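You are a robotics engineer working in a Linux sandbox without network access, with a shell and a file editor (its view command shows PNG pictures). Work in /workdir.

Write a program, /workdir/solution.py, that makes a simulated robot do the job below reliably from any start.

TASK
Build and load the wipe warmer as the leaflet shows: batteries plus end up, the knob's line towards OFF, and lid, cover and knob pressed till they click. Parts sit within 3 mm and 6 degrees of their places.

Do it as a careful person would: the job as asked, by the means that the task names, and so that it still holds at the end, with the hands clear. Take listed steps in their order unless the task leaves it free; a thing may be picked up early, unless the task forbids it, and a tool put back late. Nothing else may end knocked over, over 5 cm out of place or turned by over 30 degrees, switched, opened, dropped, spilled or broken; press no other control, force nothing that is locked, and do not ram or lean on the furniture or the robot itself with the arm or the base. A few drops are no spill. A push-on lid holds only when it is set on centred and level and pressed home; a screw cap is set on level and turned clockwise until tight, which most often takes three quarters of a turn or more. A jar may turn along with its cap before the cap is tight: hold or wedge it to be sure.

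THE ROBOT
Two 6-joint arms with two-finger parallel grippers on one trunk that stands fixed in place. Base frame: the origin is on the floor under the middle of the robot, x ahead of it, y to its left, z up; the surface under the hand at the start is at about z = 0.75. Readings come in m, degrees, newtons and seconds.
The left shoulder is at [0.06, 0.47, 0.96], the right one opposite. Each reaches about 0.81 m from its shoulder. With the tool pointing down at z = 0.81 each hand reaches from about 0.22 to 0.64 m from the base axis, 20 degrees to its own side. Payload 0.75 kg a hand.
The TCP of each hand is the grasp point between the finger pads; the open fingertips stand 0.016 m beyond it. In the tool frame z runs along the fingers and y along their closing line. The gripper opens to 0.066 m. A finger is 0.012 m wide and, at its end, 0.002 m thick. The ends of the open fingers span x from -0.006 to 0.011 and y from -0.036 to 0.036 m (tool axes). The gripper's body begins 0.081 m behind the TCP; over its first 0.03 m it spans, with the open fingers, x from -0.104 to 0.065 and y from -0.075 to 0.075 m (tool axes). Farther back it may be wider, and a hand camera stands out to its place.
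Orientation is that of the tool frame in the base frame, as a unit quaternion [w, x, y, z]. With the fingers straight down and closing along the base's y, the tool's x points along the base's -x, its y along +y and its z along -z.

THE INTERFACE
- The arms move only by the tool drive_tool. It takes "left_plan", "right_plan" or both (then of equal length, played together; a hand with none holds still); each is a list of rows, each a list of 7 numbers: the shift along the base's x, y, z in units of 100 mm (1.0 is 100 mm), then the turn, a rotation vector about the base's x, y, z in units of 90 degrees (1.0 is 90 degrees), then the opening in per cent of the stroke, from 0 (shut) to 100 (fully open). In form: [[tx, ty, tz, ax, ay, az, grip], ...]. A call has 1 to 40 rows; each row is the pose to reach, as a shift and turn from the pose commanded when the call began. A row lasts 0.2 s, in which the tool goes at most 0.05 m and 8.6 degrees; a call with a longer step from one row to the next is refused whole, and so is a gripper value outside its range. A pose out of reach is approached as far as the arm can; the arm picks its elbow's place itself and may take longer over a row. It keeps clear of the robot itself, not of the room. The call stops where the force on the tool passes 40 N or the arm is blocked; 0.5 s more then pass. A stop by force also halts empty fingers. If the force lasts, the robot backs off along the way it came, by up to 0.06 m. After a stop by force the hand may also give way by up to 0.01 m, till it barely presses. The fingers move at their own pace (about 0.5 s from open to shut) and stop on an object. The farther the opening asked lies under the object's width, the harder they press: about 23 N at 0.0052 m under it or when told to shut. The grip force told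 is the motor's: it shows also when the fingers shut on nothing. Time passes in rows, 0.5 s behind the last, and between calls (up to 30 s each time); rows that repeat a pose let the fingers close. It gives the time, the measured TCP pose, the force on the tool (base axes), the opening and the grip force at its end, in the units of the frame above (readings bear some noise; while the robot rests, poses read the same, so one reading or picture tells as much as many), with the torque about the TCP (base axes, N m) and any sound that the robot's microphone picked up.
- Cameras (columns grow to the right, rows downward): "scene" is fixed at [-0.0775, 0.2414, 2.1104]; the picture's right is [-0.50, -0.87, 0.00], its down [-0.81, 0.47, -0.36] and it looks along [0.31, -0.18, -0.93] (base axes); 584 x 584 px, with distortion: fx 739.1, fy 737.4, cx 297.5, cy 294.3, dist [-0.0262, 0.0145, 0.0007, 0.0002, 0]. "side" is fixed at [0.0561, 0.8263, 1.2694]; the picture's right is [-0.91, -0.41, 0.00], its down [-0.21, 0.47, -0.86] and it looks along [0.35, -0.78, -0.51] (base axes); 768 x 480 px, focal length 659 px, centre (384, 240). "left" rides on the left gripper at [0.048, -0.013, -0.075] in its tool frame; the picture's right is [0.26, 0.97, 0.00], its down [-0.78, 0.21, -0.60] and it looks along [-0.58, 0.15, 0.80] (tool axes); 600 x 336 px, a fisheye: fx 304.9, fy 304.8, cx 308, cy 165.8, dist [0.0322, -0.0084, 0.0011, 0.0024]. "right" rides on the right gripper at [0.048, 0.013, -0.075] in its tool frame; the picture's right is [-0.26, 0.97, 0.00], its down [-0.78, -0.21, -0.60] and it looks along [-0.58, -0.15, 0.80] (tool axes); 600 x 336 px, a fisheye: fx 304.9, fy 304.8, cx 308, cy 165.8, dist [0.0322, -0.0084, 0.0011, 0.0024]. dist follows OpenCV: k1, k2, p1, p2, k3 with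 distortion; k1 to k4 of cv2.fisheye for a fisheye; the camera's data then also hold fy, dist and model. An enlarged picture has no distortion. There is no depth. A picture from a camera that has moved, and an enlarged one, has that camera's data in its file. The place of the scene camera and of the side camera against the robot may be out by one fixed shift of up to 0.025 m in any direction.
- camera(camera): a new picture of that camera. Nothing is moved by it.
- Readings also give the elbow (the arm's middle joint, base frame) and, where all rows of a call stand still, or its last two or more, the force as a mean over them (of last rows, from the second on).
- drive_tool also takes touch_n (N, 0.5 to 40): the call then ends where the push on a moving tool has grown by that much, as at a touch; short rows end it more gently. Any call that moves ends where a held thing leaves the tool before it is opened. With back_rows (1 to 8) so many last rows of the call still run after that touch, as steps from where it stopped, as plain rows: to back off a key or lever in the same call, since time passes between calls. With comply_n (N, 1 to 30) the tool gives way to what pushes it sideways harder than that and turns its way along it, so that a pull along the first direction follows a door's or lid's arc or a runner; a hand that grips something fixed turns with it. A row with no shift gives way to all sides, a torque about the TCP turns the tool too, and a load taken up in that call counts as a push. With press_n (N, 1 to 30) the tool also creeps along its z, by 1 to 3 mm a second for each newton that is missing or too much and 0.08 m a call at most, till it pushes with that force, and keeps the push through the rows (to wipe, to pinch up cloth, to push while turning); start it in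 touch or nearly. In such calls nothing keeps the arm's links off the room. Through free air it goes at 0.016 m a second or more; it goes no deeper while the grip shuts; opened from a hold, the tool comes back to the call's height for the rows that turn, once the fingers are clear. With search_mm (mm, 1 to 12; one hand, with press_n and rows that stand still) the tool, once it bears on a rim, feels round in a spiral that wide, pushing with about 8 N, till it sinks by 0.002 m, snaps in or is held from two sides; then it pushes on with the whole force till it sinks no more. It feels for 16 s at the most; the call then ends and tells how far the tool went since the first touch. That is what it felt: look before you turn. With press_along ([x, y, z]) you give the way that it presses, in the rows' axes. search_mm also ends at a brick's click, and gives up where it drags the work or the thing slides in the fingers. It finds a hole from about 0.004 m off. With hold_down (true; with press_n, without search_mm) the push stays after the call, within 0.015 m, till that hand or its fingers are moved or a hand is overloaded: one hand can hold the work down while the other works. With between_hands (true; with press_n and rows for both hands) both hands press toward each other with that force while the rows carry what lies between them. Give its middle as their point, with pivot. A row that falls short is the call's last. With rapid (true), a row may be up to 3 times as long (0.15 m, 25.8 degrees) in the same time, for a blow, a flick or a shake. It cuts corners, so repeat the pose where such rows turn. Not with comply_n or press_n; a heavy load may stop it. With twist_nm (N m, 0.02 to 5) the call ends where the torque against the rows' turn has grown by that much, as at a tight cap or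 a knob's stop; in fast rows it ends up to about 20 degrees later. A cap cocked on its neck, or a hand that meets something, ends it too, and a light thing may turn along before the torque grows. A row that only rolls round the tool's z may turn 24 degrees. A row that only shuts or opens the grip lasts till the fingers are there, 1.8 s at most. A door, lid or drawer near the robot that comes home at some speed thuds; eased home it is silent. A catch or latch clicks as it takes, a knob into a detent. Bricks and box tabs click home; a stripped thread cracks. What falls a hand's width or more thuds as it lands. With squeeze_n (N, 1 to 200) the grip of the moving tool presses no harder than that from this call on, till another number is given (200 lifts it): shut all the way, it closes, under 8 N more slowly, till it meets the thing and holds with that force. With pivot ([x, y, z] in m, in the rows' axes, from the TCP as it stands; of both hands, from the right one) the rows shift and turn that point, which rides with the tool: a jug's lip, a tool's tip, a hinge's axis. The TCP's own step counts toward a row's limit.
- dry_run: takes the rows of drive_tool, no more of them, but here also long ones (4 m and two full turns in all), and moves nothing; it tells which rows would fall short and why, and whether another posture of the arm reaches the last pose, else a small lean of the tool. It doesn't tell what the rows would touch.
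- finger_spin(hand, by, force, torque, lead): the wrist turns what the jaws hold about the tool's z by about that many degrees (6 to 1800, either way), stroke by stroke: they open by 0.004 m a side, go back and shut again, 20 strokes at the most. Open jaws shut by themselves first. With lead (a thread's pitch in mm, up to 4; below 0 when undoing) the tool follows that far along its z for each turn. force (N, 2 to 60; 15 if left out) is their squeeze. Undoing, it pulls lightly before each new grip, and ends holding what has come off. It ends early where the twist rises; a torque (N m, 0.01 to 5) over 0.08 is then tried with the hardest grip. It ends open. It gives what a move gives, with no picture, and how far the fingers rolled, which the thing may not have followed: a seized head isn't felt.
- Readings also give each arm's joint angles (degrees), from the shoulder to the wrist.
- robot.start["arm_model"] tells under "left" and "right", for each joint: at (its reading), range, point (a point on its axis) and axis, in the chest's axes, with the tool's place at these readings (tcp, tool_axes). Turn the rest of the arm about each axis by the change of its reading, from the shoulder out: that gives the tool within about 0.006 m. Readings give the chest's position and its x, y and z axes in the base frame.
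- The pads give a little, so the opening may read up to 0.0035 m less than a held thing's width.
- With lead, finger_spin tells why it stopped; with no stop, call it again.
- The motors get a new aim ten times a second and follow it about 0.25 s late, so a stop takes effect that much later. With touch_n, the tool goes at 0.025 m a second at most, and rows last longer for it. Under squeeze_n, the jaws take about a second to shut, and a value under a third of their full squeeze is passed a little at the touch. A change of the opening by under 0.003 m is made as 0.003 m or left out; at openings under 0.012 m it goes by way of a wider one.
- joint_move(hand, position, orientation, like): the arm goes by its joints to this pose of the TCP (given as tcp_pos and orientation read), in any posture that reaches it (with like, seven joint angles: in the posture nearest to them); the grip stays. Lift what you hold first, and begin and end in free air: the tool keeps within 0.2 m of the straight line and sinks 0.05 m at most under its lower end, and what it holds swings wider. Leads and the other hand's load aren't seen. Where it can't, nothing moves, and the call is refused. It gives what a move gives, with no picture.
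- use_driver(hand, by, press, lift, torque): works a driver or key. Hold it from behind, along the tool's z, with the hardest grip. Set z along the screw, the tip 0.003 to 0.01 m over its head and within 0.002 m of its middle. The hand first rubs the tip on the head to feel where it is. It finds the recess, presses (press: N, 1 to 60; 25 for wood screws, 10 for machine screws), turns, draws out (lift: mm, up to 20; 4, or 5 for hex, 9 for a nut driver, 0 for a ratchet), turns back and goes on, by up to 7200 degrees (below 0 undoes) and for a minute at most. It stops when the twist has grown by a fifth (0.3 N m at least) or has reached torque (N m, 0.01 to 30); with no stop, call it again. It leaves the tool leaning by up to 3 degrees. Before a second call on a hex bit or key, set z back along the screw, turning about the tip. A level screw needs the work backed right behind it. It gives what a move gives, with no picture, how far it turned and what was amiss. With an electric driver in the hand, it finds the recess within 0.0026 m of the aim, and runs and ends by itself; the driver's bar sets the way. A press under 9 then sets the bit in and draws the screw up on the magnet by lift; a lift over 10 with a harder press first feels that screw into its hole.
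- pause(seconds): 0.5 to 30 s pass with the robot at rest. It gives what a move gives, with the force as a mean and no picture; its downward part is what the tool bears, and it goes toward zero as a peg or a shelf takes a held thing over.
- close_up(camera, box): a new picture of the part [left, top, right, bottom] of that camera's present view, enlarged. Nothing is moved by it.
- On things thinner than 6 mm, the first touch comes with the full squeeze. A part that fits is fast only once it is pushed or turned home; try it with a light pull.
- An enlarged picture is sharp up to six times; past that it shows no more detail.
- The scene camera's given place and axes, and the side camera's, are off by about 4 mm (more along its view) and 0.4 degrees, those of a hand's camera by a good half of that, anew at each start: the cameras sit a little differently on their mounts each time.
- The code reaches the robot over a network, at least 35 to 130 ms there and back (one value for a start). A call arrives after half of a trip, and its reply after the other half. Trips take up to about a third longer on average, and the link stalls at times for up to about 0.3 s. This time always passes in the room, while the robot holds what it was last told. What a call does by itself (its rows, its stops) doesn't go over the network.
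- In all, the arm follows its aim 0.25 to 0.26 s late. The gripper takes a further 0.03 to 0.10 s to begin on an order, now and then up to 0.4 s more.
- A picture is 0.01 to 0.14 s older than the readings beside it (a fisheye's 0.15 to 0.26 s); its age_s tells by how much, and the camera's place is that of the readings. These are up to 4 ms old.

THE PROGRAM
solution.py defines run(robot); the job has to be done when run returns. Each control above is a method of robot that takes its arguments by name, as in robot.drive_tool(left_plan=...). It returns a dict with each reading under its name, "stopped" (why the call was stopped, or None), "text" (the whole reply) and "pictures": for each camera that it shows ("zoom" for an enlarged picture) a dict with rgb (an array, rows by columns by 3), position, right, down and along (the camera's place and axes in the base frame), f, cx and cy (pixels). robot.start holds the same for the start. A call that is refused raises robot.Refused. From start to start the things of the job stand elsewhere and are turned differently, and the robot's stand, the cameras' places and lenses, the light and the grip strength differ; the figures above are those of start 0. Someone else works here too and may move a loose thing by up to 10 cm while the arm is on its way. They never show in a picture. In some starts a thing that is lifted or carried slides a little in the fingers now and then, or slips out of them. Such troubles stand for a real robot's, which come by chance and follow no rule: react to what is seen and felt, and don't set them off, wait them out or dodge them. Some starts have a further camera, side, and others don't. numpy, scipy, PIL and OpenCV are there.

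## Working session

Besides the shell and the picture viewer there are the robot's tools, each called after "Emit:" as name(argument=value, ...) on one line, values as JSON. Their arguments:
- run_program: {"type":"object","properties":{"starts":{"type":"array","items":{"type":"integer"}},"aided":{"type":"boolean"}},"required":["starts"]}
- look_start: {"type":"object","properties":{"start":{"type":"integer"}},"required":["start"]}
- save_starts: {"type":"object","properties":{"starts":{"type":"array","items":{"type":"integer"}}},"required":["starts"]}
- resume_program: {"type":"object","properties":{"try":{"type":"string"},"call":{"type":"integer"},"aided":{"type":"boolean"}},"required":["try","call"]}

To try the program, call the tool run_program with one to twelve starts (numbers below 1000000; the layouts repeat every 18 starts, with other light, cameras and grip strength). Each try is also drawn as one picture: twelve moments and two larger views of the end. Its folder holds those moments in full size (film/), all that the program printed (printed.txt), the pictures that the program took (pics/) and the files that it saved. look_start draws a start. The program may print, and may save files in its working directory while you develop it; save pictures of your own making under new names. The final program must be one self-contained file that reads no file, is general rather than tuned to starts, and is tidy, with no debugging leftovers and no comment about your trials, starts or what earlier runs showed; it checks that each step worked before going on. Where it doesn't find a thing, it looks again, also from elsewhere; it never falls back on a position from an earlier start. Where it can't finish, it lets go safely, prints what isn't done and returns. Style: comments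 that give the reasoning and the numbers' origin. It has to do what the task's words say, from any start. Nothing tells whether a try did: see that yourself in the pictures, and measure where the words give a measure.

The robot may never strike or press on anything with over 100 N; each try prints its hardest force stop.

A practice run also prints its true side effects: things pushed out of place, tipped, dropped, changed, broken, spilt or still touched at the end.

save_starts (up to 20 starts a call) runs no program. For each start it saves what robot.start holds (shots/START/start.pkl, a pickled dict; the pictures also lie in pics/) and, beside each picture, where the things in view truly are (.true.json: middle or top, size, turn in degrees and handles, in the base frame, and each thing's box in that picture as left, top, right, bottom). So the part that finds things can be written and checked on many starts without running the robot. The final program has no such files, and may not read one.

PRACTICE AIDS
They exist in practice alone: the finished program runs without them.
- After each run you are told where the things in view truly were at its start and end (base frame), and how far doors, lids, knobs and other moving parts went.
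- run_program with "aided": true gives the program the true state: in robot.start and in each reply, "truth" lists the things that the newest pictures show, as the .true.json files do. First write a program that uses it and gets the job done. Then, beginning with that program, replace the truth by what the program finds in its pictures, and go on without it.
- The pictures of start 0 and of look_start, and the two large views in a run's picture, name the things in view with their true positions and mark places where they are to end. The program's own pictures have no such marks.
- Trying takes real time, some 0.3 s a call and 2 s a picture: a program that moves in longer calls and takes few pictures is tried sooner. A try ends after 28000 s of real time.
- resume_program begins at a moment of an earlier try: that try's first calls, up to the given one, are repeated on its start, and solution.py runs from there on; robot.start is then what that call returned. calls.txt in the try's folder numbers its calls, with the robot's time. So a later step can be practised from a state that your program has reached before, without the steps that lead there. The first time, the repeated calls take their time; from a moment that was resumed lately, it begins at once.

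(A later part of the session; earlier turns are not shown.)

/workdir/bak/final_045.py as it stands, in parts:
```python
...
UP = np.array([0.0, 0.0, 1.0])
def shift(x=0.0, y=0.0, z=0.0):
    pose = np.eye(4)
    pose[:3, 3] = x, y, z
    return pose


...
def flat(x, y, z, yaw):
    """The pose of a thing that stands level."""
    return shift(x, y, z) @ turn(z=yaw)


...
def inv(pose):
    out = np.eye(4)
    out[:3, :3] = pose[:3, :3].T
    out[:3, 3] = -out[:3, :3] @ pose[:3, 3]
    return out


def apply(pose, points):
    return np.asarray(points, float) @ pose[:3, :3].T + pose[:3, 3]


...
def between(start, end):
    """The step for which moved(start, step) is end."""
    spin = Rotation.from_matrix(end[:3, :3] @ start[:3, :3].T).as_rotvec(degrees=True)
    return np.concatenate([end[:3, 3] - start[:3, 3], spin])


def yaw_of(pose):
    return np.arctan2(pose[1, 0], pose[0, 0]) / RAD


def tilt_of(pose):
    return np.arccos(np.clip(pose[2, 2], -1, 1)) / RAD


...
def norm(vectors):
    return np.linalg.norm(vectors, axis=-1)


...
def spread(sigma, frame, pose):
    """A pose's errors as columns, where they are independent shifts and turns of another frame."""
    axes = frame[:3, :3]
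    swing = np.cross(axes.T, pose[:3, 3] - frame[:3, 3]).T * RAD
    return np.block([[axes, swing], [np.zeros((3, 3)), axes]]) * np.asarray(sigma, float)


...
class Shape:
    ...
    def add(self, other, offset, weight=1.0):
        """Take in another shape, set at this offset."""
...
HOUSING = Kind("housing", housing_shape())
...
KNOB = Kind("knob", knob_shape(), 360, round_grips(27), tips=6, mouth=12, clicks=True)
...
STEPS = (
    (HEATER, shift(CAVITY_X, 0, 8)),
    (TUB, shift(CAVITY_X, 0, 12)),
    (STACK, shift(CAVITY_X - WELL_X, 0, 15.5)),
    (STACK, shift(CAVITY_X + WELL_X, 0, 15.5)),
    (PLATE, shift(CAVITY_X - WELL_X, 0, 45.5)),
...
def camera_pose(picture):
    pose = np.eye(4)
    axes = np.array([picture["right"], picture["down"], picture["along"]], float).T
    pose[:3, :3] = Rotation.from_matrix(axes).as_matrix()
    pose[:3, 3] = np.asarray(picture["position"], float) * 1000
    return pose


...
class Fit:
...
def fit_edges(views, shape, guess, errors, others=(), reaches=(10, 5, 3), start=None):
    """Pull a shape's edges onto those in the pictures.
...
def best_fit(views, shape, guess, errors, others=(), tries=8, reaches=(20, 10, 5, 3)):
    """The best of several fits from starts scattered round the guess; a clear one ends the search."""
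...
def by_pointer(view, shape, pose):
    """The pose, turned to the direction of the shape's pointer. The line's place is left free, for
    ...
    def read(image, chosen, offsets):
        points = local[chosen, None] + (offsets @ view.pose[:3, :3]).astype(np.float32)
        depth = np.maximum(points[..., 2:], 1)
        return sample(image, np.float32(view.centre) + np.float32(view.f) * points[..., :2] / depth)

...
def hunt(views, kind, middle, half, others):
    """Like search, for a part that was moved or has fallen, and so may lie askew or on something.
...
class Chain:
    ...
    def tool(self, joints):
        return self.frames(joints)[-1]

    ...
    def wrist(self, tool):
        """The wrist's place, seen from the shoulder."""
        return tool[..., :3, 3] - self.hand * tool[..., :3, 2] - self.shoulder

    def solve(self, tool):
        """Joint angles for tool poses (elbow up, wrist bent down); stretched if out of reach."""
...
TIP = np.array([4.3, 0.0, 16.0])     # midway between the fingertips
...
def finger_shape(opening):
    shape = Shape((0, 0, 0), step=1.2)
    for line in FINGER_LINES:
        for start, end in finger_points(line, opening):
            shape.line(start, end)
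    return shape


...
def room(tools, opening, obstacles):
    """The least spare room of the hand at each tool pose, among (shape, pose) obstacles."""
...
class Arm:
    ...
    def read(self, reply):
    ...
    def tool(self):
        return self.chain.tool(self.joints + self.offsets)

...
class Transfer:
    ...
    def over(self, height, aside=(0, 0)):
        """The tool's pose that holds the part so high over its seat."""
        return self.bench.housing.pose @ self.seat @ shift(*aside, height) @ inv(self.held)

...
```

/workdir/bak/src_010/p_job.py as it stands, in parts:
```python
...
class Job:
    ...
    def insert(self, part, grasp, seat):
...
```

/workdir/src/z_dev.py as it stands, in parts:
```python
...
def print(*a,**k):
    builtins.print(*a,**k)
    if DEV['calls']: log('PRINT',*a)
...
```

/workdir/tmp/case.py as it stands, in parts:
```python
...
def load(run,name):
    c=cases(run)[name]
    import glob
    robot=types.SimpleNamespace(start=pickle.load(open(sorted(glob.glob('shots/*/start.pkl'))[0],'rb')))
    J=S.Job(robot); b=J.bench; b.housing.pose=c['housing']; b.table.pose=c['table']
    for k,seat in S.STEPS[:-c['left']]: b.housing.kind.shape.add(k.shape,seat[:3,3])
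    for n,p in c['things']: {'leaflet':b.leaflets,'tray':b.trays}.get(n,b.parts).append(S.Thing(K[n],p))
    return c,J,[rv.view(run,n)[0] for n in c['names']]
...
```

```bash
cd /workdir && sed -n '/calibrated/,$p' runs/047_start201/log.txt | cut -c1-200; cat src/d_vision.py; sed -n 1,60p src/e_search.py; cat runs/045_start201/pics/435_zoom.json | head -c 900
```

```text
c29 833s calibrated 4.66 [-2.3 0.8 -0.3 3.8 -1.1 3.3] [ 0.3 0.5 -0.5 -1.2 1.6 0.3] [-19.4 -6.1 -10.6 -0.2 0.3 -1.1]
c30 833s v010 still 0.98 [-0. -0. 0. 0. -0. -0.]
c32 833s found [] 0.96 2 1
c32 833s loose [(array([ 322., -265., 763.]), -84.0, 0)]
c32 833s ===== knob right 3.40 15.00 27 -90.00
c34 841s v011 part 0.86 68.06 [ 1.2 1.3 3.4 0.1 -0.1 -2.1]
c34 841s cant 0.00 379.26
c36 844s v012 part 0.79 95.00 [ 0. 0.4 0.3 -0.3 -0.4 3. ]
c41 859s far 0.88 0.86 [-0.2 -0.1 -0.7 0.1 0.2 -2.5]
c41 859s far 0.88 0.88 [-0.3 0.2 -0.5 0.3 0.5 -4.3]
c41 859s v013 held 0.88 82.27 [-0.4 0.2 -0.4 0.5 0.6 -4.8] 26.90
c41 859s v014 hous 0.99 153.36 [ 0.6 0.6 -1.4 -0.3 0.6 0.1]
c41 859s aim 12.81 590.28 1.43 [ 0.6 0.2 -0.8 1.3 0.4 -6.4]
c43 861s far 0.81 0.82 [-0. -0. 0.3 0.1 0.3 0.6]
c43 861s far 0.81 0.81 [ 0.9 0.5 -2.5 0.6 -3.2 -0.6]
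c43 861s v015 held 0.81 74.24 [ 0. -0. 0.1 0. 0.2 0.9] 26.90
c43 861s v016 hous 0.98 146.42 [ 0.2 -0.6 -0.2 0. 0. -0.2]
c43 861s aim 12.71 590.84 1.51 [ 0.7 0.1 -0.7 1.5 0.7 -6.3]
c48 869s hop 0 [ 0.1 -0.1 -6.4] [ 0.4 -1.2 1.5] T[ 74. -36.4 68. 0. 1. ]
c49 871s down 3.03 [ -3.8 -11.3 6.8] T[ 75.4 -36.5 65. 0. 1. ]
c50 871s far 0.82 0.79 [ 1.2 0.1 -0.8 0.1 -0.1 0.1]
c50 871s far 0.82 0.88 [ 1.7 0.3 -1.6 0.3 -0.7 -0.4]
c50 871s v017 held 0.82 77.62 [ 0.3 -0.3 0.4 -0. 0.4 1.4] 26.90
c50 871s v018 hous 0.96 132.46 [ 0.2 0.3 -0. 0. -0. -0. ]
c50 871s trim [ 0.1 0.7 2.7 0.7 -0.4 0.5] T[ 75.4 -36.5 65. 0. 1. ]
c51 873s push 10 [ 2.9 6.4 11.4] 26.90
c52 873s far 0.83 0.86 [ 1.4 0.4 -1.6 0.2 -0.5 -0.1]
c52 873s far 0.86 0.86 [ 1.4 0.4 -1.8 0.3 -0.5 -0.1]
c52 873s v019 held 0.86 81.25 [ 1.4 0.4 -1.6 0.2 -0.5 -0.1] 26.90
c52 873s v020 hous 0.96 131.92 [ 0. 0.1 0. 0. -0. 0. ]
c52 873s trim [0.8 1. 4.5 0.5 0.3 0.6] T[ 75.4 -36.5 65. 0. 1. ]
c53 875s push 16 [ 3.6 10.5 14.1] 26.90
c54 875s far 0.89 0.89 [ 0.2 0.1 -0.4 0. -0. -0.3]
c54 875s far 0.89 0.89 [ 0.3 0.1 -0.4 0.1 0.3 -0.4]
c54 875s v021 held 0.89 83.48 [ 0.1 0.1 -0.2 0. -0.1 -0.3] 26.90
c54 875s v022 hous 0.97 130.67 [-0. 0.1 -0. -0. 0. -0. ]
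c54 875s trim [0.8 0.5 4.6 0.8 0.4 0.7] T[ 74.8 -35.7 65. 0. 1. ]
c55 877s push 22 [ 6.5 13.3 19.2] 26.90
c56 877s far 0.85 0.87 [ 0.4 -0.1 -0.4 -0. 0.1 -1.3]
c56 877s far 0.85 0.88 [ 0.6 -0.5 1. -0.7 5.8 1.3]
c56 877s v023 held 0.85 80.92 [ 0.3 0. -0.2 -0.1 -0. -2. ] 26.90
c56 877s v024 hous 0.97 131.50 [ 0.2 -0.2 -0.1 -0. -0. 0. ]
c56 877s trim [0.6 0.5 4.4 0.7 0.5 1.4] T[ 74.8 -35.7 65. 1. 0. ]
c58 880s far 0.87 0.87 [-0. 0.1 -0.2 -0.1 -0.2 -0.8]
c58 880s far 0.87 0.88 [-0.2 -0.4 1.8 -0.5 4.7 1.7]
c58 880s v025 held 0.87 82.56 [-0. 0.1 -0.1 -0. -0.1 -0.9] 26.90
c58 880s v026 hous 0.97 134.91 [-0.2 -0.1 0.1 -0. 0. -0. ]
c58 880s trim [ 1.1 1. 4.7 0.2 -0.5 0.1] T[ 75.4 -36.5 65. 0. 0. ]
   !! 59 ['heard: snap']
c59 882s push 27 [ 5.1 13.2 23.5] 26.90
c65 889s v027 hous 0.96 211.63 [-0.6 0.5 0.2 -0.5 -0.1 0.2]
c65 889s v028 sits 0.83 69.97 [ 0. -0.2 2.5 0.4 0.3 0.1] T[ 75.4 -36.5 64. -1. 0. ]
PRINT The wipe warmer is built and loaded.
real 803.9727730751038 felt [0.5 0.5 0.6 0.6 0.7 2.3] 0.27


# ----------------------------------------------------------------------------
# Pictures, and fitting a shape's edges to them.
# ----------------------------------------------------------------------------

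def camera_pose(picture):
    pose = np.eye(4)
    axes = np.array([picture["right"], picture["down"], picture["along"]], float).T
    pose[:3, :3] = Rotation.from_matrix(axes).as_matrix()
    pose[:3, 3] = np.asarray(picture["position"], float) * 1000
    return pose


class View:
    """An enlarged picture (so without distortion) and where its camera stands."""

    def __init__(self, picture, pose):
        self.rgb = np.ascontiguousarray(picture["rgb"])
        self.f = float(picture["f"])
        self.centre = np.array([picture["cx"], picture["cy"]], float) - 0.5
        self.pose = pose
        self.size = np.array(self.rgb.shape[1::-1])
        self.free = np.full(self.rgb.shape[:2], 255, np.uint8)    # 0 where the fingers are
        self.smooth = cv2.GaussianBlur(self.rgb.astype(np.float32), (0, 0), 0.9)
        self.gx = cv2.Scharr(self.smooth, cv2.CV_32F, 1, 0, scale=1 / 32)
        self.gy = cv2.Scharr(self.smooth, cv2.CV_32F, 0, 1, scale=1 / 32)
        self.grain = float(np.median(norm(self.gx[::4, ::4])))

    def project(self, points):
        """Pixels and depths of points given in the base frame."""
        local = apply(inv(self.pose), points)
        depth = np.maximum(local[..., 2], 1e-3)
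        return self.centre + self.f * local[..., :2] / depth[..., None], depth

    def shows(self, pixels, margin=3):
        inside = ((pixels > margin) & (pixels < self.size - 1 - margin)).all(-1)
        spot = np.where(inside[..., None], pixels, 0).round().astype(int)
        return inside & (self.free[spot[..., 1], spot[..., 0]] > 0)

    def hidden(self, points, others, grow=1.2):
        """Which points lie behind the other things, given as (shape, pose)."""
        gone = np.zeros(len(points), bool)
        for shape, pose in others:
            back = inv(pose)
            gone |= shape.hides(apply(back, points), apply(back, self.pose[:3, 3]), grow)
        return gone


def sample(image, pixels):
    """Bilinear values of an image at an array of pixels."""
    grid = pixels.reshape(len(pixels), -1, 2).astype(np.float32)
    values = cv2.remap(image, grid, None, cv2.INTER_LINEAR, borderMode=cv2.BORDER_CONSTANT)
    return values.reshape(pixels.shape[:-1] + image.shape[2:])


class Edges:
    """The edge samples of a shape that a view should show at some pose."""

    def __init__(self, view, shape, pose, others=()):
        own, tangent, weight = shape.seen_from(apply(inv(pose), view.pose[:3, 3]))
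        points = apply(pose, own)
        pixel, depth = view.project(points)
        along = view.project(apply(pose, own + tangent))[0] - pixel
        keep = (depth > 15) & view.shows(pixel)
        keep[keep] = ~view.hidden(points[keep], others)
        # Samples closer than some 4 pixels see the same grain, so they share their weight.
        weight = weight * np.minimum(1, norm(along) * shape.step / 4)
        self.view, self.own, self.pixel, self.weight = view, own[keep], pixel[keep], weight[keep]
        self.along = unit(along[keep])
        self.across = self.along[:, ::-1] * (-1, 1)

    def strength(self, reach):
        """How strong a parallel edge is at each whole pixel within reach, across each sample."""
        view = self.view
        across = np.arange(-reach, reach + 1)[None, :, None, None] * self.across[:, None, None]
        along = np.array([-2.0, 0.0, 2.0])[None, None, :, None] * self.along[:, None, None]
        spots = self.pixel[:, None, None] + across + along
        gx, gy = sample(view.gx, spots).mean(2), sample(view.gy, spots).mean(2)
        nx, ny = self.across[:, 0, None, None], self.across[:, 1, None, None]
        strength = norm(gx * nx + gy * ny) - 1.5 * norm(gy * nx - gx * ny)
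        return strength * view.shows(spots[:, :, 1], 1)

    def candidates(self, reach, count=4):
        """Offsets (pixels) and merits (0 to 1) of the strongest edges near each sample."""
        strength = self.strength(reach + 1)
        before, here, after = strength[:, :-2], strength[:, 1:-1], strength[:, 2:]
        floor = 0.4 + 0.8 * self.view.grain
        peak = np.where((here > before) & (here >= after) & (here > floor), here - floor, 0)
        fine = 0.5 * (before - after) / np.minimum(before - 2 * here + after, -1e-6)
        best = np.argsort(-peak, axis=1)[:, :count]
        peak = np.take_along_axis(peak, best, 1)
        offset = best - reach + np.clip(np.take_along_axis(fine, best, 1), -0.5, 0.5)
        merit = peak / (peak + floor) * np.sqrt(peak / np.maximum(peak[:, :1], 1e-6))
        return offset, merit

    def pull(self, pose, offset, merit, width):
        """Normal equations for a step of the pose towards these candidates, and the weight that found one."""
        view, points = self.view, apply(pose, self.own)
        pixel, depth = view.project(points)
        miss = offset - ((pixel - self.pixel) * self.across).sum(1)[:, None]
        pull = merit * np.exp(-0.5 * (miss / width) ** 2)
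        total = pull.sum(1)
        miss = (pull * miss).sum(1) / np.maximum(total, 1e-9)
        weight = self.weight * total / (total + 0.25) / (1.5 * width) ** 2
        lean = ((pixel - view.centre) * self.across).sum(1)
        slope = np.column_stack([self.across * view.f, -lean]) / depth[:, None] @ view.pose[:3, :3].T
        jacobian = np.hstack([slope, np.cross(points - pose[:3, 3], slope) * RAD])
        return (jacobian.T @ (weight[:, None] * jacobian), jacobian.T @ (weight * miss),
                float(self.weight @ np.minimum(1, total / 0.4)))


class Fit:
    """A pose, the share of its edges that were found, and its information matrix."""

    def __init__(self, pose, score=0.0, support=0.0, information=None):
        self.pose, self.score, self.support = pose, score, support
        self.information = np.zeros((6, 6)) if information is None else information

    @property
    def merit(self):
        return self.support * self.score


def fit_edges(views, shape, guess, errors, others=(), reaches=(10, 5, 3), start=None):
    """Pull a shape's edges onto those in the pictures.

    errors tells how far the pose may lie from the guess (see spread). Each
    sample is drawn to the nearby edges by a bell curve that narrows from
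    round to round, so stray edges lose their pull.
    """
    prior = np.linalg.inv(errors @ errors.T)
    pose = guess if start is None else start
    for reach in reaches:
        seen = [edges for edges in (Edges(view, shape, pose, others) for view in views) if len(edges.own) >= 8]
        if not seen:
            return Fit(pose)
        candidates = [edges.candidates(reach) for edges in seen]
        for width in np.geomspace(0.6 * reach, max(0.9, 0.25 * reach), 5):
            pulls = [edges.pull(pose, *near, width) for edges, near in zip(seen, candidates)]
            information, wanted, support = map(sum, zip(*pulls))
            pose = moved(pose, np.linalg.solve(information + prior, wanted + prior @ between(pose, guess)))
    return Fit(pose, support / sum(edges.weight.sum() for edges in seen), support, information)


def best_fit(views, shape, guess, errors, others=(), tries=8, reaches=(20, 10, 5, 3)):
    """The best of several fits from starts scattered round the guess; a clear one ends the search."""
    scatter = np.random.default_rng(0).normal(size=(tries, 6))
    best, best_merit = Fit(guess), -np.inf
    for k in range(tries):
        start = moved(guess, errors @ scatter[k] * (k > 0))
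        if k % 4 == 3:
            start = moved(best.pose, errors @ scatter[k] / 3)
        fit = fit_edges(views, shape, guess, errors, others, reaches, start)
        strain = norm(np.linalg.solve(errors, between(guess, fit.pose)))
        merit = fit.merit - 0.3 * strain ** 2
        if merit > best_merit:
            best, best_merit = fit, merit
        if best.score > 0.88:
            break
    return best


def by_pointer(view, shape, pose):
    """The pose, turned to the direction of the shape's pointer. The line's place is left free, for
    an error of 0.3 mm in the middle of a knob would make 2 degrees of it."""
    if shape.pointer is None:
        return pose
    errors = spread((2, 0.05, 0.05, 0.02, 0.02, 40), pose @ shift(*shape.pointer.edges[:, :3].mean(0)), pose)
    line = fit_edges([view], shape.pointer, pose, errors, reaches=(4, 3, 3))
    return pose @ turn(z=yaw_of(inv(pose) @ line.pose)) if line.score > 0.7 else pose


# ----------------------------------------------------------------------------
# Searching a picture for things whose places are not known.
# ----------------------------------------------------------------------------

# Middle and half width of each colour in ln(red / green), ln(blue / green) and
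# brightness. They are about twice as wide as the light makes them vary.
COLOURS = {"white": ((0.0, 0.04, 220), (0.14, 0.2, 90)),
           "metal": ((-0.03, 0.08, 175), (0.11, 0.18, 100)),
           "purple": ((0.1, 0.6, 140), (0.2, 0.24, 120)),
           "green": ((-0.75, -0.45, 130), (0.35, 0.25, 100)),
           "dark": ((-0.02, 0.11, 75), (0.09, 0.12, 45)),
           "tray": ((-0.24, -0.02, 75), (0.13, 0.22, 70))}


def likeness(rgb, colour):
    """1 for pixels that have the colour, falling to 0 at twice its width."""
    red, green, blue = np.moveaxis(np.log(rgb + 8), -1, 0)
    features = red - green, blue - green, rgb.max(-1)
    away = [np.abs(feature - middle) / half for feature, middle, half in zip(features, *COLOURS[colour])]
    return np.clip(2 - np.max(away, axis=0), 0, 1)


def edge_maps(view, pixels):
    """For eight directions across an edge, whether there is one within so many pixels."""
    floor, maps = 0.8 + view.grain, []
    for angle in np.arange(8) * np.pi / 8:
        nx, ny = np.float32(np.cos(angle)), np.float32(np.sin(angle))
        strength = norm(view.gx * nx + view.gy * ny) - 1.5 * norm(view.gy * nx - view.gx * ny)
        strength = np.maximum(strength - floor, 0)
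        maps.append(widen(strength / (strength + 2 * floor), pixels))
    return maps


def widen(image, pixels):
    size = 2 * int(pixels / 2 + 0.5) + 1
    return cv2.GaussianBlur(cv2.dilate(image, np.ones((size, size), np.uint8)), (0, 0), max(0.5, pixels / 2))


def scan(view, shape, places, turns, step):
    """Rough merits of the shape at each turn and place; edges are tried only where the colour suits."""
    middle = places.mean(0)
    pixels = step * view.f / view.project(middle)[1]
    colours, edges = widen(likeness(view.smooth, shape.colour), pixels / 2), edge_maps(view, pixels / 2)
    local = apply(inv(view.pose), places).astype(np.float32)

    def read(image, chosen, offsets):
        points = local[chosen, None] + (offsets @ view.pose[:3, :3]).astype(np.float32)
        depth = np.maximum(points[..., 2:], 1)
        return sample(image, np.float32(view.centre) + np.float32(view.f) * points[..., :2] / depth)

    merits = np.zeros((len(turns), len(places)))
    for merit, pose in zip(merits, turns):
        colour = read(colours, slice(None), apply(pose, shape.spots)).mean(1)
        chosen = np.flatnonzero(colour > 0.55)
        if len(chosen) == 0:
            continue
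        own, tangent, weight = shape.seen_from(apply(inv(pose), view.pose[:3, 3] - middle))
        some = np.unique(np.linspace(0, len(own) - 1, 80).astype(int))
{"position": [0.3174, 0.1249, 0.9593], "right": [0.5489, -0.8282, -0.1128], "down": [-0.7493, -0.5474, 0.3727], "along": [-0.3703, -0.12, -0.9211], "f": 269.0, "cx": 315.7, "cy": 408.0, "age_s": 0.184}
```

```bash
cd /workdir && cat > tmp/knobfit.py <<'E'
import sys,json,pickle,glob; sys.path.insert(0,'/workdir')
import importlib.util, copy, numpy as np, cv2
spec=importlib.util.spec_from_file_location('s',sys.argv[1]); S=importlib.util.module_from_spec(spec); sys.modules['s']=S; spec.loader.exec_module(S)
from s import *
np.set_printoptions(precision=1,suppress=True,linewidth=250)
start=pickle.load(open(sorted(glob.glob('shots/*/start.pkl'))[0],'rb'))
class R:
    def close_up(s,**k): return {'pictures':{'zoom':s.pic}}
r=R(); r.start=start
arm=Arm(r,'right'); arm.offsets=np.array([0.3,0.5,-0.5,-1.2,1.6,0.3])
def look(n,width):
    p=json.load(open(f'runs/045_start201/pics/{n}_zoom.json')); p['rgb']=cv2.imread(f'runs/045_start201/pics/{n}_zoom.png')[...,::-1]
    r.pic=p; arm.joints=arm.chain.solve(camera_pose(p)@inv(arm.given_mount)); arm.width=width
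    v=arm.look()
    f=fit_edges([v],finger_shape(width),arm.tool,spread((3,3,3,.3,.3,.3),v.pose,arm.tool),reaches=(16,10,5,3))
    if width>30: arm.mount=inv(f.pose)@v.pose
    return arm.look()
import os
names=sorted(int(os.path.basename(f)[:3]) for f in glob.glob('runs/045_start201/pics/*_zoom.json'))
pos={n:json.load(open(f'runs/045_start201/pics/{n:03d}_zoom.json'))['position'] for n in names}
asm=copy.deepcopy(HOUSING.shape)
for k,s in STEPS[:-1]: asm.add(k.shape,s[:3,3])
for a,b in zip(names,names[1:]):
    if a>=398 and pos[a][1]<-0.2 and pos[b][1]>0.03:
        v=look(a,43); tip=apply(arm.tool,TIP)
        fits=[best_fit([v],KNOB.shape,g,spread((2,2,2,.7,.7,3),g,g),tries=20) for g in [flat(*tip-6*UP,yaw_of(arm.tool)+d) for d in (90,-90)]]
        fit=max(fits,key=lambda f:f.merit); pose=by_pointer(v,KNOB.shape,fit.pose)
        held=inv(arm.tool)@pose; held=shift(y=-apply(held,6*UP)[1])@held
        print(a,b,'lean %.1f score %.2f'%(180-tilt_of(held),fit.score),apply(inv(held),TIP))
        v=look(b,27); tool=arm.tool; guess,tips=tool@held,tool@shift(*TIP)
        H=flat(329,44,750,139); H=best_fit([v],asm,H,spread((5,5,5,1,1,1),H,H),tries=20).pose
        fs=[fit_edges([v],KNOB.shape,guess,spread(2.5*np.array([0.6,0.3,0.6,0.5,0.8,80/28]),tips,guess),reaches=(12,5,3))]
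        fs+=[best_fit([v],KNOB.shape,guess,spread(sl,tips,guess),(),16,(12,6,3)) for sl in ((1,0.6,5,0.7,1,1.5),(5,0.6,5,1,10,4))]
        for f in fs:
            h=inv(tool)@by_pointer(v,KNOB.shape,f.pose); over=lambda z:H@STEPS[-1][1]@shift(z=z)@inv(h)
            print('    %.2f'%f.score,between(held,h),'stretch %.0f room %.1f'%(norm(arm.chain.wrist(over(16))),room(over(0),27,[(asm,H)])))
E
python3 tmp/knobfit.py bak/final_045.py
```

```text
400 406 lean 15.3 score 0.81 [ 0.  -2.   5.8]
    0.86 [  0.7   0.7  -1.1   1.8  -0.1 -14.4] stretch 591 room -0.5
    0.70 [  1.1  -0.2  -1.8   2.8  -0.2 -14.2] stretch 592 room -0.4
    0.87 [  1.    0.6  -1.6   1.8  -0.  -14.4] stretch 591 room -0.5
429 435 lean 9.0 score 0.74 [0.  0.6 5.7]
    0.91 [-0.4  0.2  0.2  0.   0.8  0.2] stretch 609 room 4.6
    0.91 [-0.4  0.2  0.2  0.1  0.5  0.2] stretch 609 room 4.6
    0.90 [-0.4  0.2  0.3  0.1  0.9  0.2] stretch 610 room 4.7
469 475 lean 7.3 score 0.81 [ 0.  -1.5  7.4]
    0.92 [ 0.2  0.2 -1.4 -0.   0.2 -0. ] stretch 616 room 5.0
    0.92 [ 0.3  0.2 -1.5 -0.   0.1 -0.1] stretch 616 room 4.8
    0.92 [ 0.4  0.2 -1.6  0.   0.2 -0. ] stretch 616 room 4.7
498 503 lean 9.1 score 0.78 [0.  0.3 4.5]
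    0.94 [-0.9  0.2  0.7 -0.   0.8  0.2] stretch 610 room 4.0
    0.93 [-1.   0.2  0.7 -0.   0.6  0.1] stretch 609 room 4.0
    0.93 [-1.   0.2  0.8 -0.   0.9  0.2] stretch 610 room 4.1
529 536 lean 10.9 score 0.79 [ 0.  -2.8  5.6]
    0.92 [ 1.2  0.1  0.5  0.5 -0.   1.2] stretch 602 room 4.4
    0.93 [ 1.1  0.3  0.8  0.2 -0.1  1.1] stretch 601 room 4.5
    0.91 [1.3 0.1 0.5 0.5 0.  1.1] stretch 602 room 4.4
571 575 lean 15.7 score 0.84 [-0.  -0.4  3.6]
    0.87 [-0.4  0.1  0.7 -0.6 -0.7 -0.2] stretch 590 room 2.3
    0.88 [-0.4  0.   0.7 -0.4 -0.6 -0.2] stretch 589 room 2.3
    0.87 [-0.6  0.1  0.9 -0.5 -0.9 -0.2] stretch 590 room 2.4
```

```bash
cd /workdir && sed -n 60,121p src/e_search.py; sed -n 1,130p src/j_bench.py; grep -n "def levelled" -A8 src/a_base.py
```

```text
        some = np.unique(np.linspace(0, len(own) - 1, 80).astype(int))
        offsets, weight = apply(pose, own[some]), weight[some] / weight[some].sum()
        along = (view.project(middle + offsets + apply(pose, tangent[some]))[0]
                 - view.project(middle + offsets)[0])
        direction = np.round(np.arctan2(along[:, 0], -along[:, 1]) / (np.pi / 8)).astype(int) % 8
        for k in np.unique(direction):
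            merit[chosen] += read(edges[k], chosen, offsets[direction == k]) @ weight[direction == k]
        merit *= colour
    return merits


def search(view, kind, middle, half, others=(), count=4, lying=np.eye(4), sigma_z=3.0):
    """Fits for the likeliest places of a thing whose foot is as high as the middle of a window."""
    shape = kind.shape
    radius = norm(shape.size[:2]) / 2
    step = max(3.0, radius / 25)
    places = np.array([(x, y, 0) for x in np.arange(-half[0], half[0] + 1, step)
                       for y in np.arange(-half[1], half[1] + 1, step)]) + middle
    places = places[view.shows(view.project(places)[0])]
    if len(places) == 0:
        return []
    period = kind.symmetry if tilt_of(lying) < 1 else 360
    yaws = np.linspace(0, period, int(period * RAD * radius / step) + 1, endpoint=False)
    turns = [turn(z=yaw) @ lying for yaw in yaws]
    merits = scan(view, shape, places, turns, step)
    fits = []
    for _ in range(8 * count):
        k, i = np.unravel_index(merits.argmax(), merits.shape)
        if merits[k, i] < 0.15 or len(fits) == count:
            break
        alike = np.abs(wrap(yaws - yaws[k], period)) * RAD * radius < 3 * step
        merits[np.ix_(alike | (radius < 25), norm(places - places[i]) < 3 * step)] = 0
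        guess = shift(*places[i]) @ turns[k]
        if view.hidden(apply(guess, shape.spots), others).mean() < 0.5:
            errors = spread((step, step, sigma_z, 0.3, 0.3, 2 * step / radius / RAD), shift(*places[i]), guess)
            fits.append(judged([view], shape, fit_edges([view], shape, guess, errors, others, (6, 3))))
    return fits


def judged(views, shape, fit):
    """The fit, its score lowered as far as no view shows the thing's colour."""
    colour = max(likeness(sample(view.smooth, view.project(apply(fit.pose, shape.spots))[0]), shape.colour).mean()
                 for view in views)
    fit.score *= min(1.0, colour / 0.75)
    return fit


def hunt(views, kind, middle, half, others):
    """Like search, for a part that was moved or has fallen, and so may lie askew or on something.

    One view tells distance and tilt poorly. So what each shows is slid along
    its line of sight and tilted until it suits all of them.
    """
    shape, fits = kind.shape, []
    roughs = [(view, rough) for view, height, lying in product(views, (4, 24, 44, 64), (np.eye(4),) + kind.toppled)
              for rough in search(view, kind, middle + height * UP, (half, half), others, 3, lying)]
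    for view, rough in sorted(roughs, key=lambda find: -find[1].score)[:16]:
        centre = apply(rough.pose, shape.middle)
        errors = spread((3, 3, 0, 14, 14, 6), shift(*centre), rough.pose)
        errors[:3, 2] = 14 * unit(centre - view.pose[:3, 3])
        fits.append(judged(views, shape, best_fit(views, shape, rough.pose, errors, others, 24, (16, 8, 5, 3))))
    return fits


# ----------------------------------------------------------------------------
# The bench: what stands where.
# ----------------------------------------------------------------------------

TABLE_HEIGHT = 750.0                           # from the robot's description
WORK_MIDDLE, WORK_HALF = (470, 0), (320, 600)  # the part of the table that the arms can get at
SCENE_PIXELS = 584


@dataclass(eq=False)
class Thing:
    kind: Kind
    pose: np.ndarray
    astray: bool = False       # it had to be hunted for, so it may lie askew or on something

    def overlaps(self, other):
        """Whether the middle of either lies within the other's footprint."""
        return any((np.abs(apply(inv(a.pose) @ b.pose, b.kind.shape.middle) - a.kind.shape.middle)
                    < a.kind.shape.size / 2 + (6, 6, 30)).all() for a, b in ((self, other), (other, self)))

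    def coincides(self, other):
        return norm(self.pose[:3, 3] - other.pose[:3, 3]) < 12 and other.kind is self.kind


def strongest(finds, wanted, least):
    """Things of the wanted kinds, from the best (kind, fit) finds that are not in each other's place."""
    wanted, things = list(wanted), []
    for kind, fit in sorted(finds, key=lambda find: -find[1].score ** 3 * find[1].support ** 0.5):
        thing = Thing(kind, fit.pose)
        if kind in wanted and fit.score > least and not any(map(thing.overlaps, things)):
            wanted.remove(kind)
            things.append(thing)
    return things


class Bench:
    def __init__(self, robot):
        self.robot = robot
        self.scene_error = np.zeros(3)     # the scene camera's true place less its given one
        self.table = Thing(TABLE, shift(*WORK_MIDDLE, TABLE_HEIGHT))
        # The housing's shape grows by each part that goes in.
        self.housing = Thing(replace(HOUSING, shape=housing_shape()), self.table.pose)
        self.leaflets, self.trays, self.parts = [], [], []

    @property
    def level(self):
        return self.table.pose[2, 3]

    @property
    def clear(self):
        """A level at which fingertips pass over everything; the lid's handle, the highest, ends at 90."""
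        return self.level + 108

    def obstacles(self, *apart):
        things = [self.table, self.housing] + self.leaflets + self.trays + self.parts
        return [(thing.kind.shape, thing.pose) for thing in things if thing not in apart]

    def on_ground(self, part):
        """The part's pose, raised if it seems sunk into the table or a tray."""
        in_tray = any(map(part.overlaps, self.trays))
        lowest = apply(part.pose, np.vstack([part.kind.shape.edges[:, :3], np.zeros(3)]))[:, 2].min()
        return shift(z=max(0.0, self.level + TRAY_FLOOR * in_tray - lowest)) @ part.pose

    def scene(self, middle=None, half=0.0):
        """The scene camera's whole view, or so many mm round a point of it."""
        box = np.array([0, 0, SCENE_PIXELS, SCENE_PIXELS])
        if middle is not None:
            whole = self.robot.start["pictures"]["scene"]
            x, y, depth = apply(inv(camera_pose(whole)), middle - self.scene_error)
            pixel = np.array([x, y]) * whole["f"] / depth + (whole["cx"], whole["cy"])
            half = min(round(half * whole["f"] / depth), SCENE_PIXELS // 2)
            box = np.tile(np.clip(pixel.round(), half, SCENE_PIXELS - half), 2) + (-half, -half, half, half)
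        picture = self.robot.close_up(camera="scene", box=list(map(int, box)))["pictures"]["zoom"]
        return View(picture, shift(*self.scene_error) @ camera_pose(picture))

    def find_large_things(self, sigma_z):
        """With the arms out of the way, find the leaflet and the trays in the scene; true if the housing too."""
        view, middle = self.scene(), self.table.pose[:3, 3]

        def best(kind, count, least, others=()):
            fits = search(view, kind, middle, WORK_HALF, others, count + 4, sigma_z=0.6 * sigma_z)
            return strongest([(kind, fit) for fit in fits], [kind] * count, least)

        self.leaflets, self.trays = best(LEAFLET, 1, 0.8), best(TRAY, 2, 0.7)
        for thing in self.leaflets + self.trays:
            thing.pose = levelled(thing.pose, self.level)
        kind, others = self.housing.kind, self.obstacles(self.housing, *self.parts)
        for rough in best(kind, 2, 0.5, others):
            place = rough.pose[:3, 3]
            near = self.scene(place, 230)
            fits = search(near, kind, place, (20, 20), others, sigma_z=sigma_z)
            dev(near, 'findh', [(kind.shape, f.pose) for f in fits[:1]], [round(f.score, 2) for f in fits])  #DEV
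            for found in strongest([(kind, fit) for fit in fits], [kind], 0.7):
                self.housing.pose = found.pose
                return True
        return False

    def housing_shows_at(self, pose, least):
        view, shape = self.scene(pose[:3, 3], 230), self.housing.kind.shape
        fit = fit_edges([view], shape, pose, np.diag([3, 3, 0.3, 0.1, 0.1, 1]))
        dev(view, 'still', [(shape, fit.pose)], fit.score, between(pose, fit.pose))  #DEV
        return fit.score > least and norm(between(pose, fit.pose)) < 4

    def find_parts(self, view, middle, kinds):
        """All likely (kind, fit) finds of these kinds, on or beside a tray."""
        middle = np.append(middle[:2], self.level + TRAY_FLOOR)
        return [(kind, fit) for kind in dict.fromkeys(kinds)
                for fit in search(view, kind, middle, (220, 220), self.obstacles(*self.parts))
                if not self.housing.overlaps(Thing(kind, fit.pose))]

    def see_housing(self, view, spot, sigma):
        """Bring the housing's pose up to date from a hand's view; sigma is its doubt about a spot of it."""
        housing, best = self.housing, Fit(self.housing.pose)
        # Its many parallel edges can catch a fit beside the truth, which then scores under 0.8.
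        for wider, tries in ((1, 6), (3, 40)):
            errors = spread(np.multiply(sigma, (wider, wider, 1, 1, 1, wider)),
                            housing.pose @ shift(*spot), housing.pose)
            fit = best_fit([view], housing.kind.shape, housing.pose, errors, self.obstacles(housing), tries,
                           (8 + 6 * wider, 10, 5, 3))
            dev(view, 'hous', [(housing.kind.shape, fit.pose)], fit.score, fit.support, between(housing.pose @ shift(*spot), fit.pose @ shift(*spot)))  #DEV
            best = fit if fit.merit > best.merit else best
            if best.score > 0.8:
                break
        if best.score < 0.65:
            raise Trouble("the housing is not where it was expected")
        housing.pose = best.pose

    def see_part(self, view, part, sigma):
57:def levelled(pose, z):
58-    return flat(*pose[:2, 3], z, yaw_of(pose))
59-
60-
61-def inv(pose):
62-    out = np.eye(4)
63-    out[:3, :3] = pose[:3, :3].T
64-    out[:3, 3] = -out[:3, :3] @ pose[:3, 3]
65-    return out
```

```bash
cd /workdir && ls tmp/*.py; ls runs/*/cases.pkl | wc -l; cat > tmp/knobhunt.py <<'E'
exec(open('/workdir/tmp/knobfit.py').read().split("for a,b in zip")[0])
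look(429,43)
hs=[n for n in names if n>410 and pos[n][1]<-0.2 and 0.97<pos[n][2]<1.1]
for k in range(0,len(hs),3):
    mount=arm.mount; views=[]
    for n in hs[k:k+3]:
        look(n,66); arm.mount=mount; views.append(arm.look())
    fits=hunt(views,KNOB,np.array([322,-265,750.]),150,())
    fits.sort(key=lambda f:-f.score**3*f.support**.5)
    print(hs[k:k+3],[(round(f.score,2),round(f.support),apply(f.pose,KNOB.shape.middle),round(tilt_of(f.pose))) for f in fits[:4]])
E
python3 tmp/knobhunt.py bak/final_045.py
```

```text
tmp/ba.py
tmp/bycall.py
tmp/cal.py
tmp/cal2.py
tmp/case.py
tmp/col.py
tmp/fing.py
tmp/fing2.py
tmp/fing3.py
tmp/fing4.py
tmp/firstlook.py
tmp/fit1.py
tmp/fit2.py
tmp/fit7.py
tmp/hous2.py
tmp/hunts.py
tmp/knob.py
tmp/knob2.py
tmp/knobdir.py
tmp/knobfit.py
tmp/knobroom.py
tmp/knobstats.py
tmp/lay.py
tmp/leaf.py
tmp/measure.py
tmp/ov.py
tmp/p8.py
tmp/plan0.py
tmp/plan1.py
tmp/plan2.py
tmp/plot7.py
tmp/probe_cmd.py
tmp/probe_text.py
tmp/rect.py
tmp/s1.py
tmp/s2.py
tmp/sdata.py
tmp/seatstats.py
tmp/sit2.py
tmp/sits2.py
tmp/slides.py
tmp/sol_old.py
tmp/tub.py
50
[421, 423, 425] [(np.float64(0.91), 174, array([ 318.1, -264.9,  763.8]), 2), (np.float64(0.91), 174, array([ 318.1, -264.9,  763.8]), 2), (np.float64(0.91), 174, array([ 318.1, -264.9,  763.8]), 2), (np.float64(0.91), 174, array([ 318.1, -264.9,  763.8]), 2)]
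[461, 463, 465] [(np.float64(0.9), 171, array([ 321.2, -263.9,  762.9]), 3), (np.float64(0.9), 170, array([ 321.2, -264. ,  762.9]), 3), (np.float64(0.9), 170, array([ 321.2, -264. ,  762.9]), 3), (np.float64(0.89), 170, array([ 321.2, -264. ,  762.9]), 3)]
[490, 492, 494] [(np.float64(0.9), 171, array([ 324. , -263.5,  764.1]), 3), (np.float64(0.9), 171, array([ 324. , -263.5,  764.1]), 3), (np.float64(0.89), 170, array([ 324. , -263.5,  764.1]), 3), (np.float64(0.89), 170, array([ 324. , -263.5,  764.2]), 3)]
[518, 520, 522] [(np.float64(0.89), 170, array([ 326.3, -262.5,  764. ]), 3), (np.float64(0.89), 170, array([ 326.3, -262.5,  764. ]), 4), (np.float64(0.89), 170, array([ 326.3, -262.5,  764. ]), 4), (np.float64(0.89), 170, array([ 326.3, -262.5,  764. ]), 4)]
[561, 563, 565] [(np.float64(0.9), 170, array([ 330.3, -261.5,  763.5]), 2), (np.float64(0.9), 170, array([ 330.3, -261.5,  763.5]), 2), (np.float64(0.9), 170, array([ 330.3, -261.5,  763.6]), 2), (np.float64(0.9), 170, array([ 330.3, -261.5,  763.5]), 2)]
```

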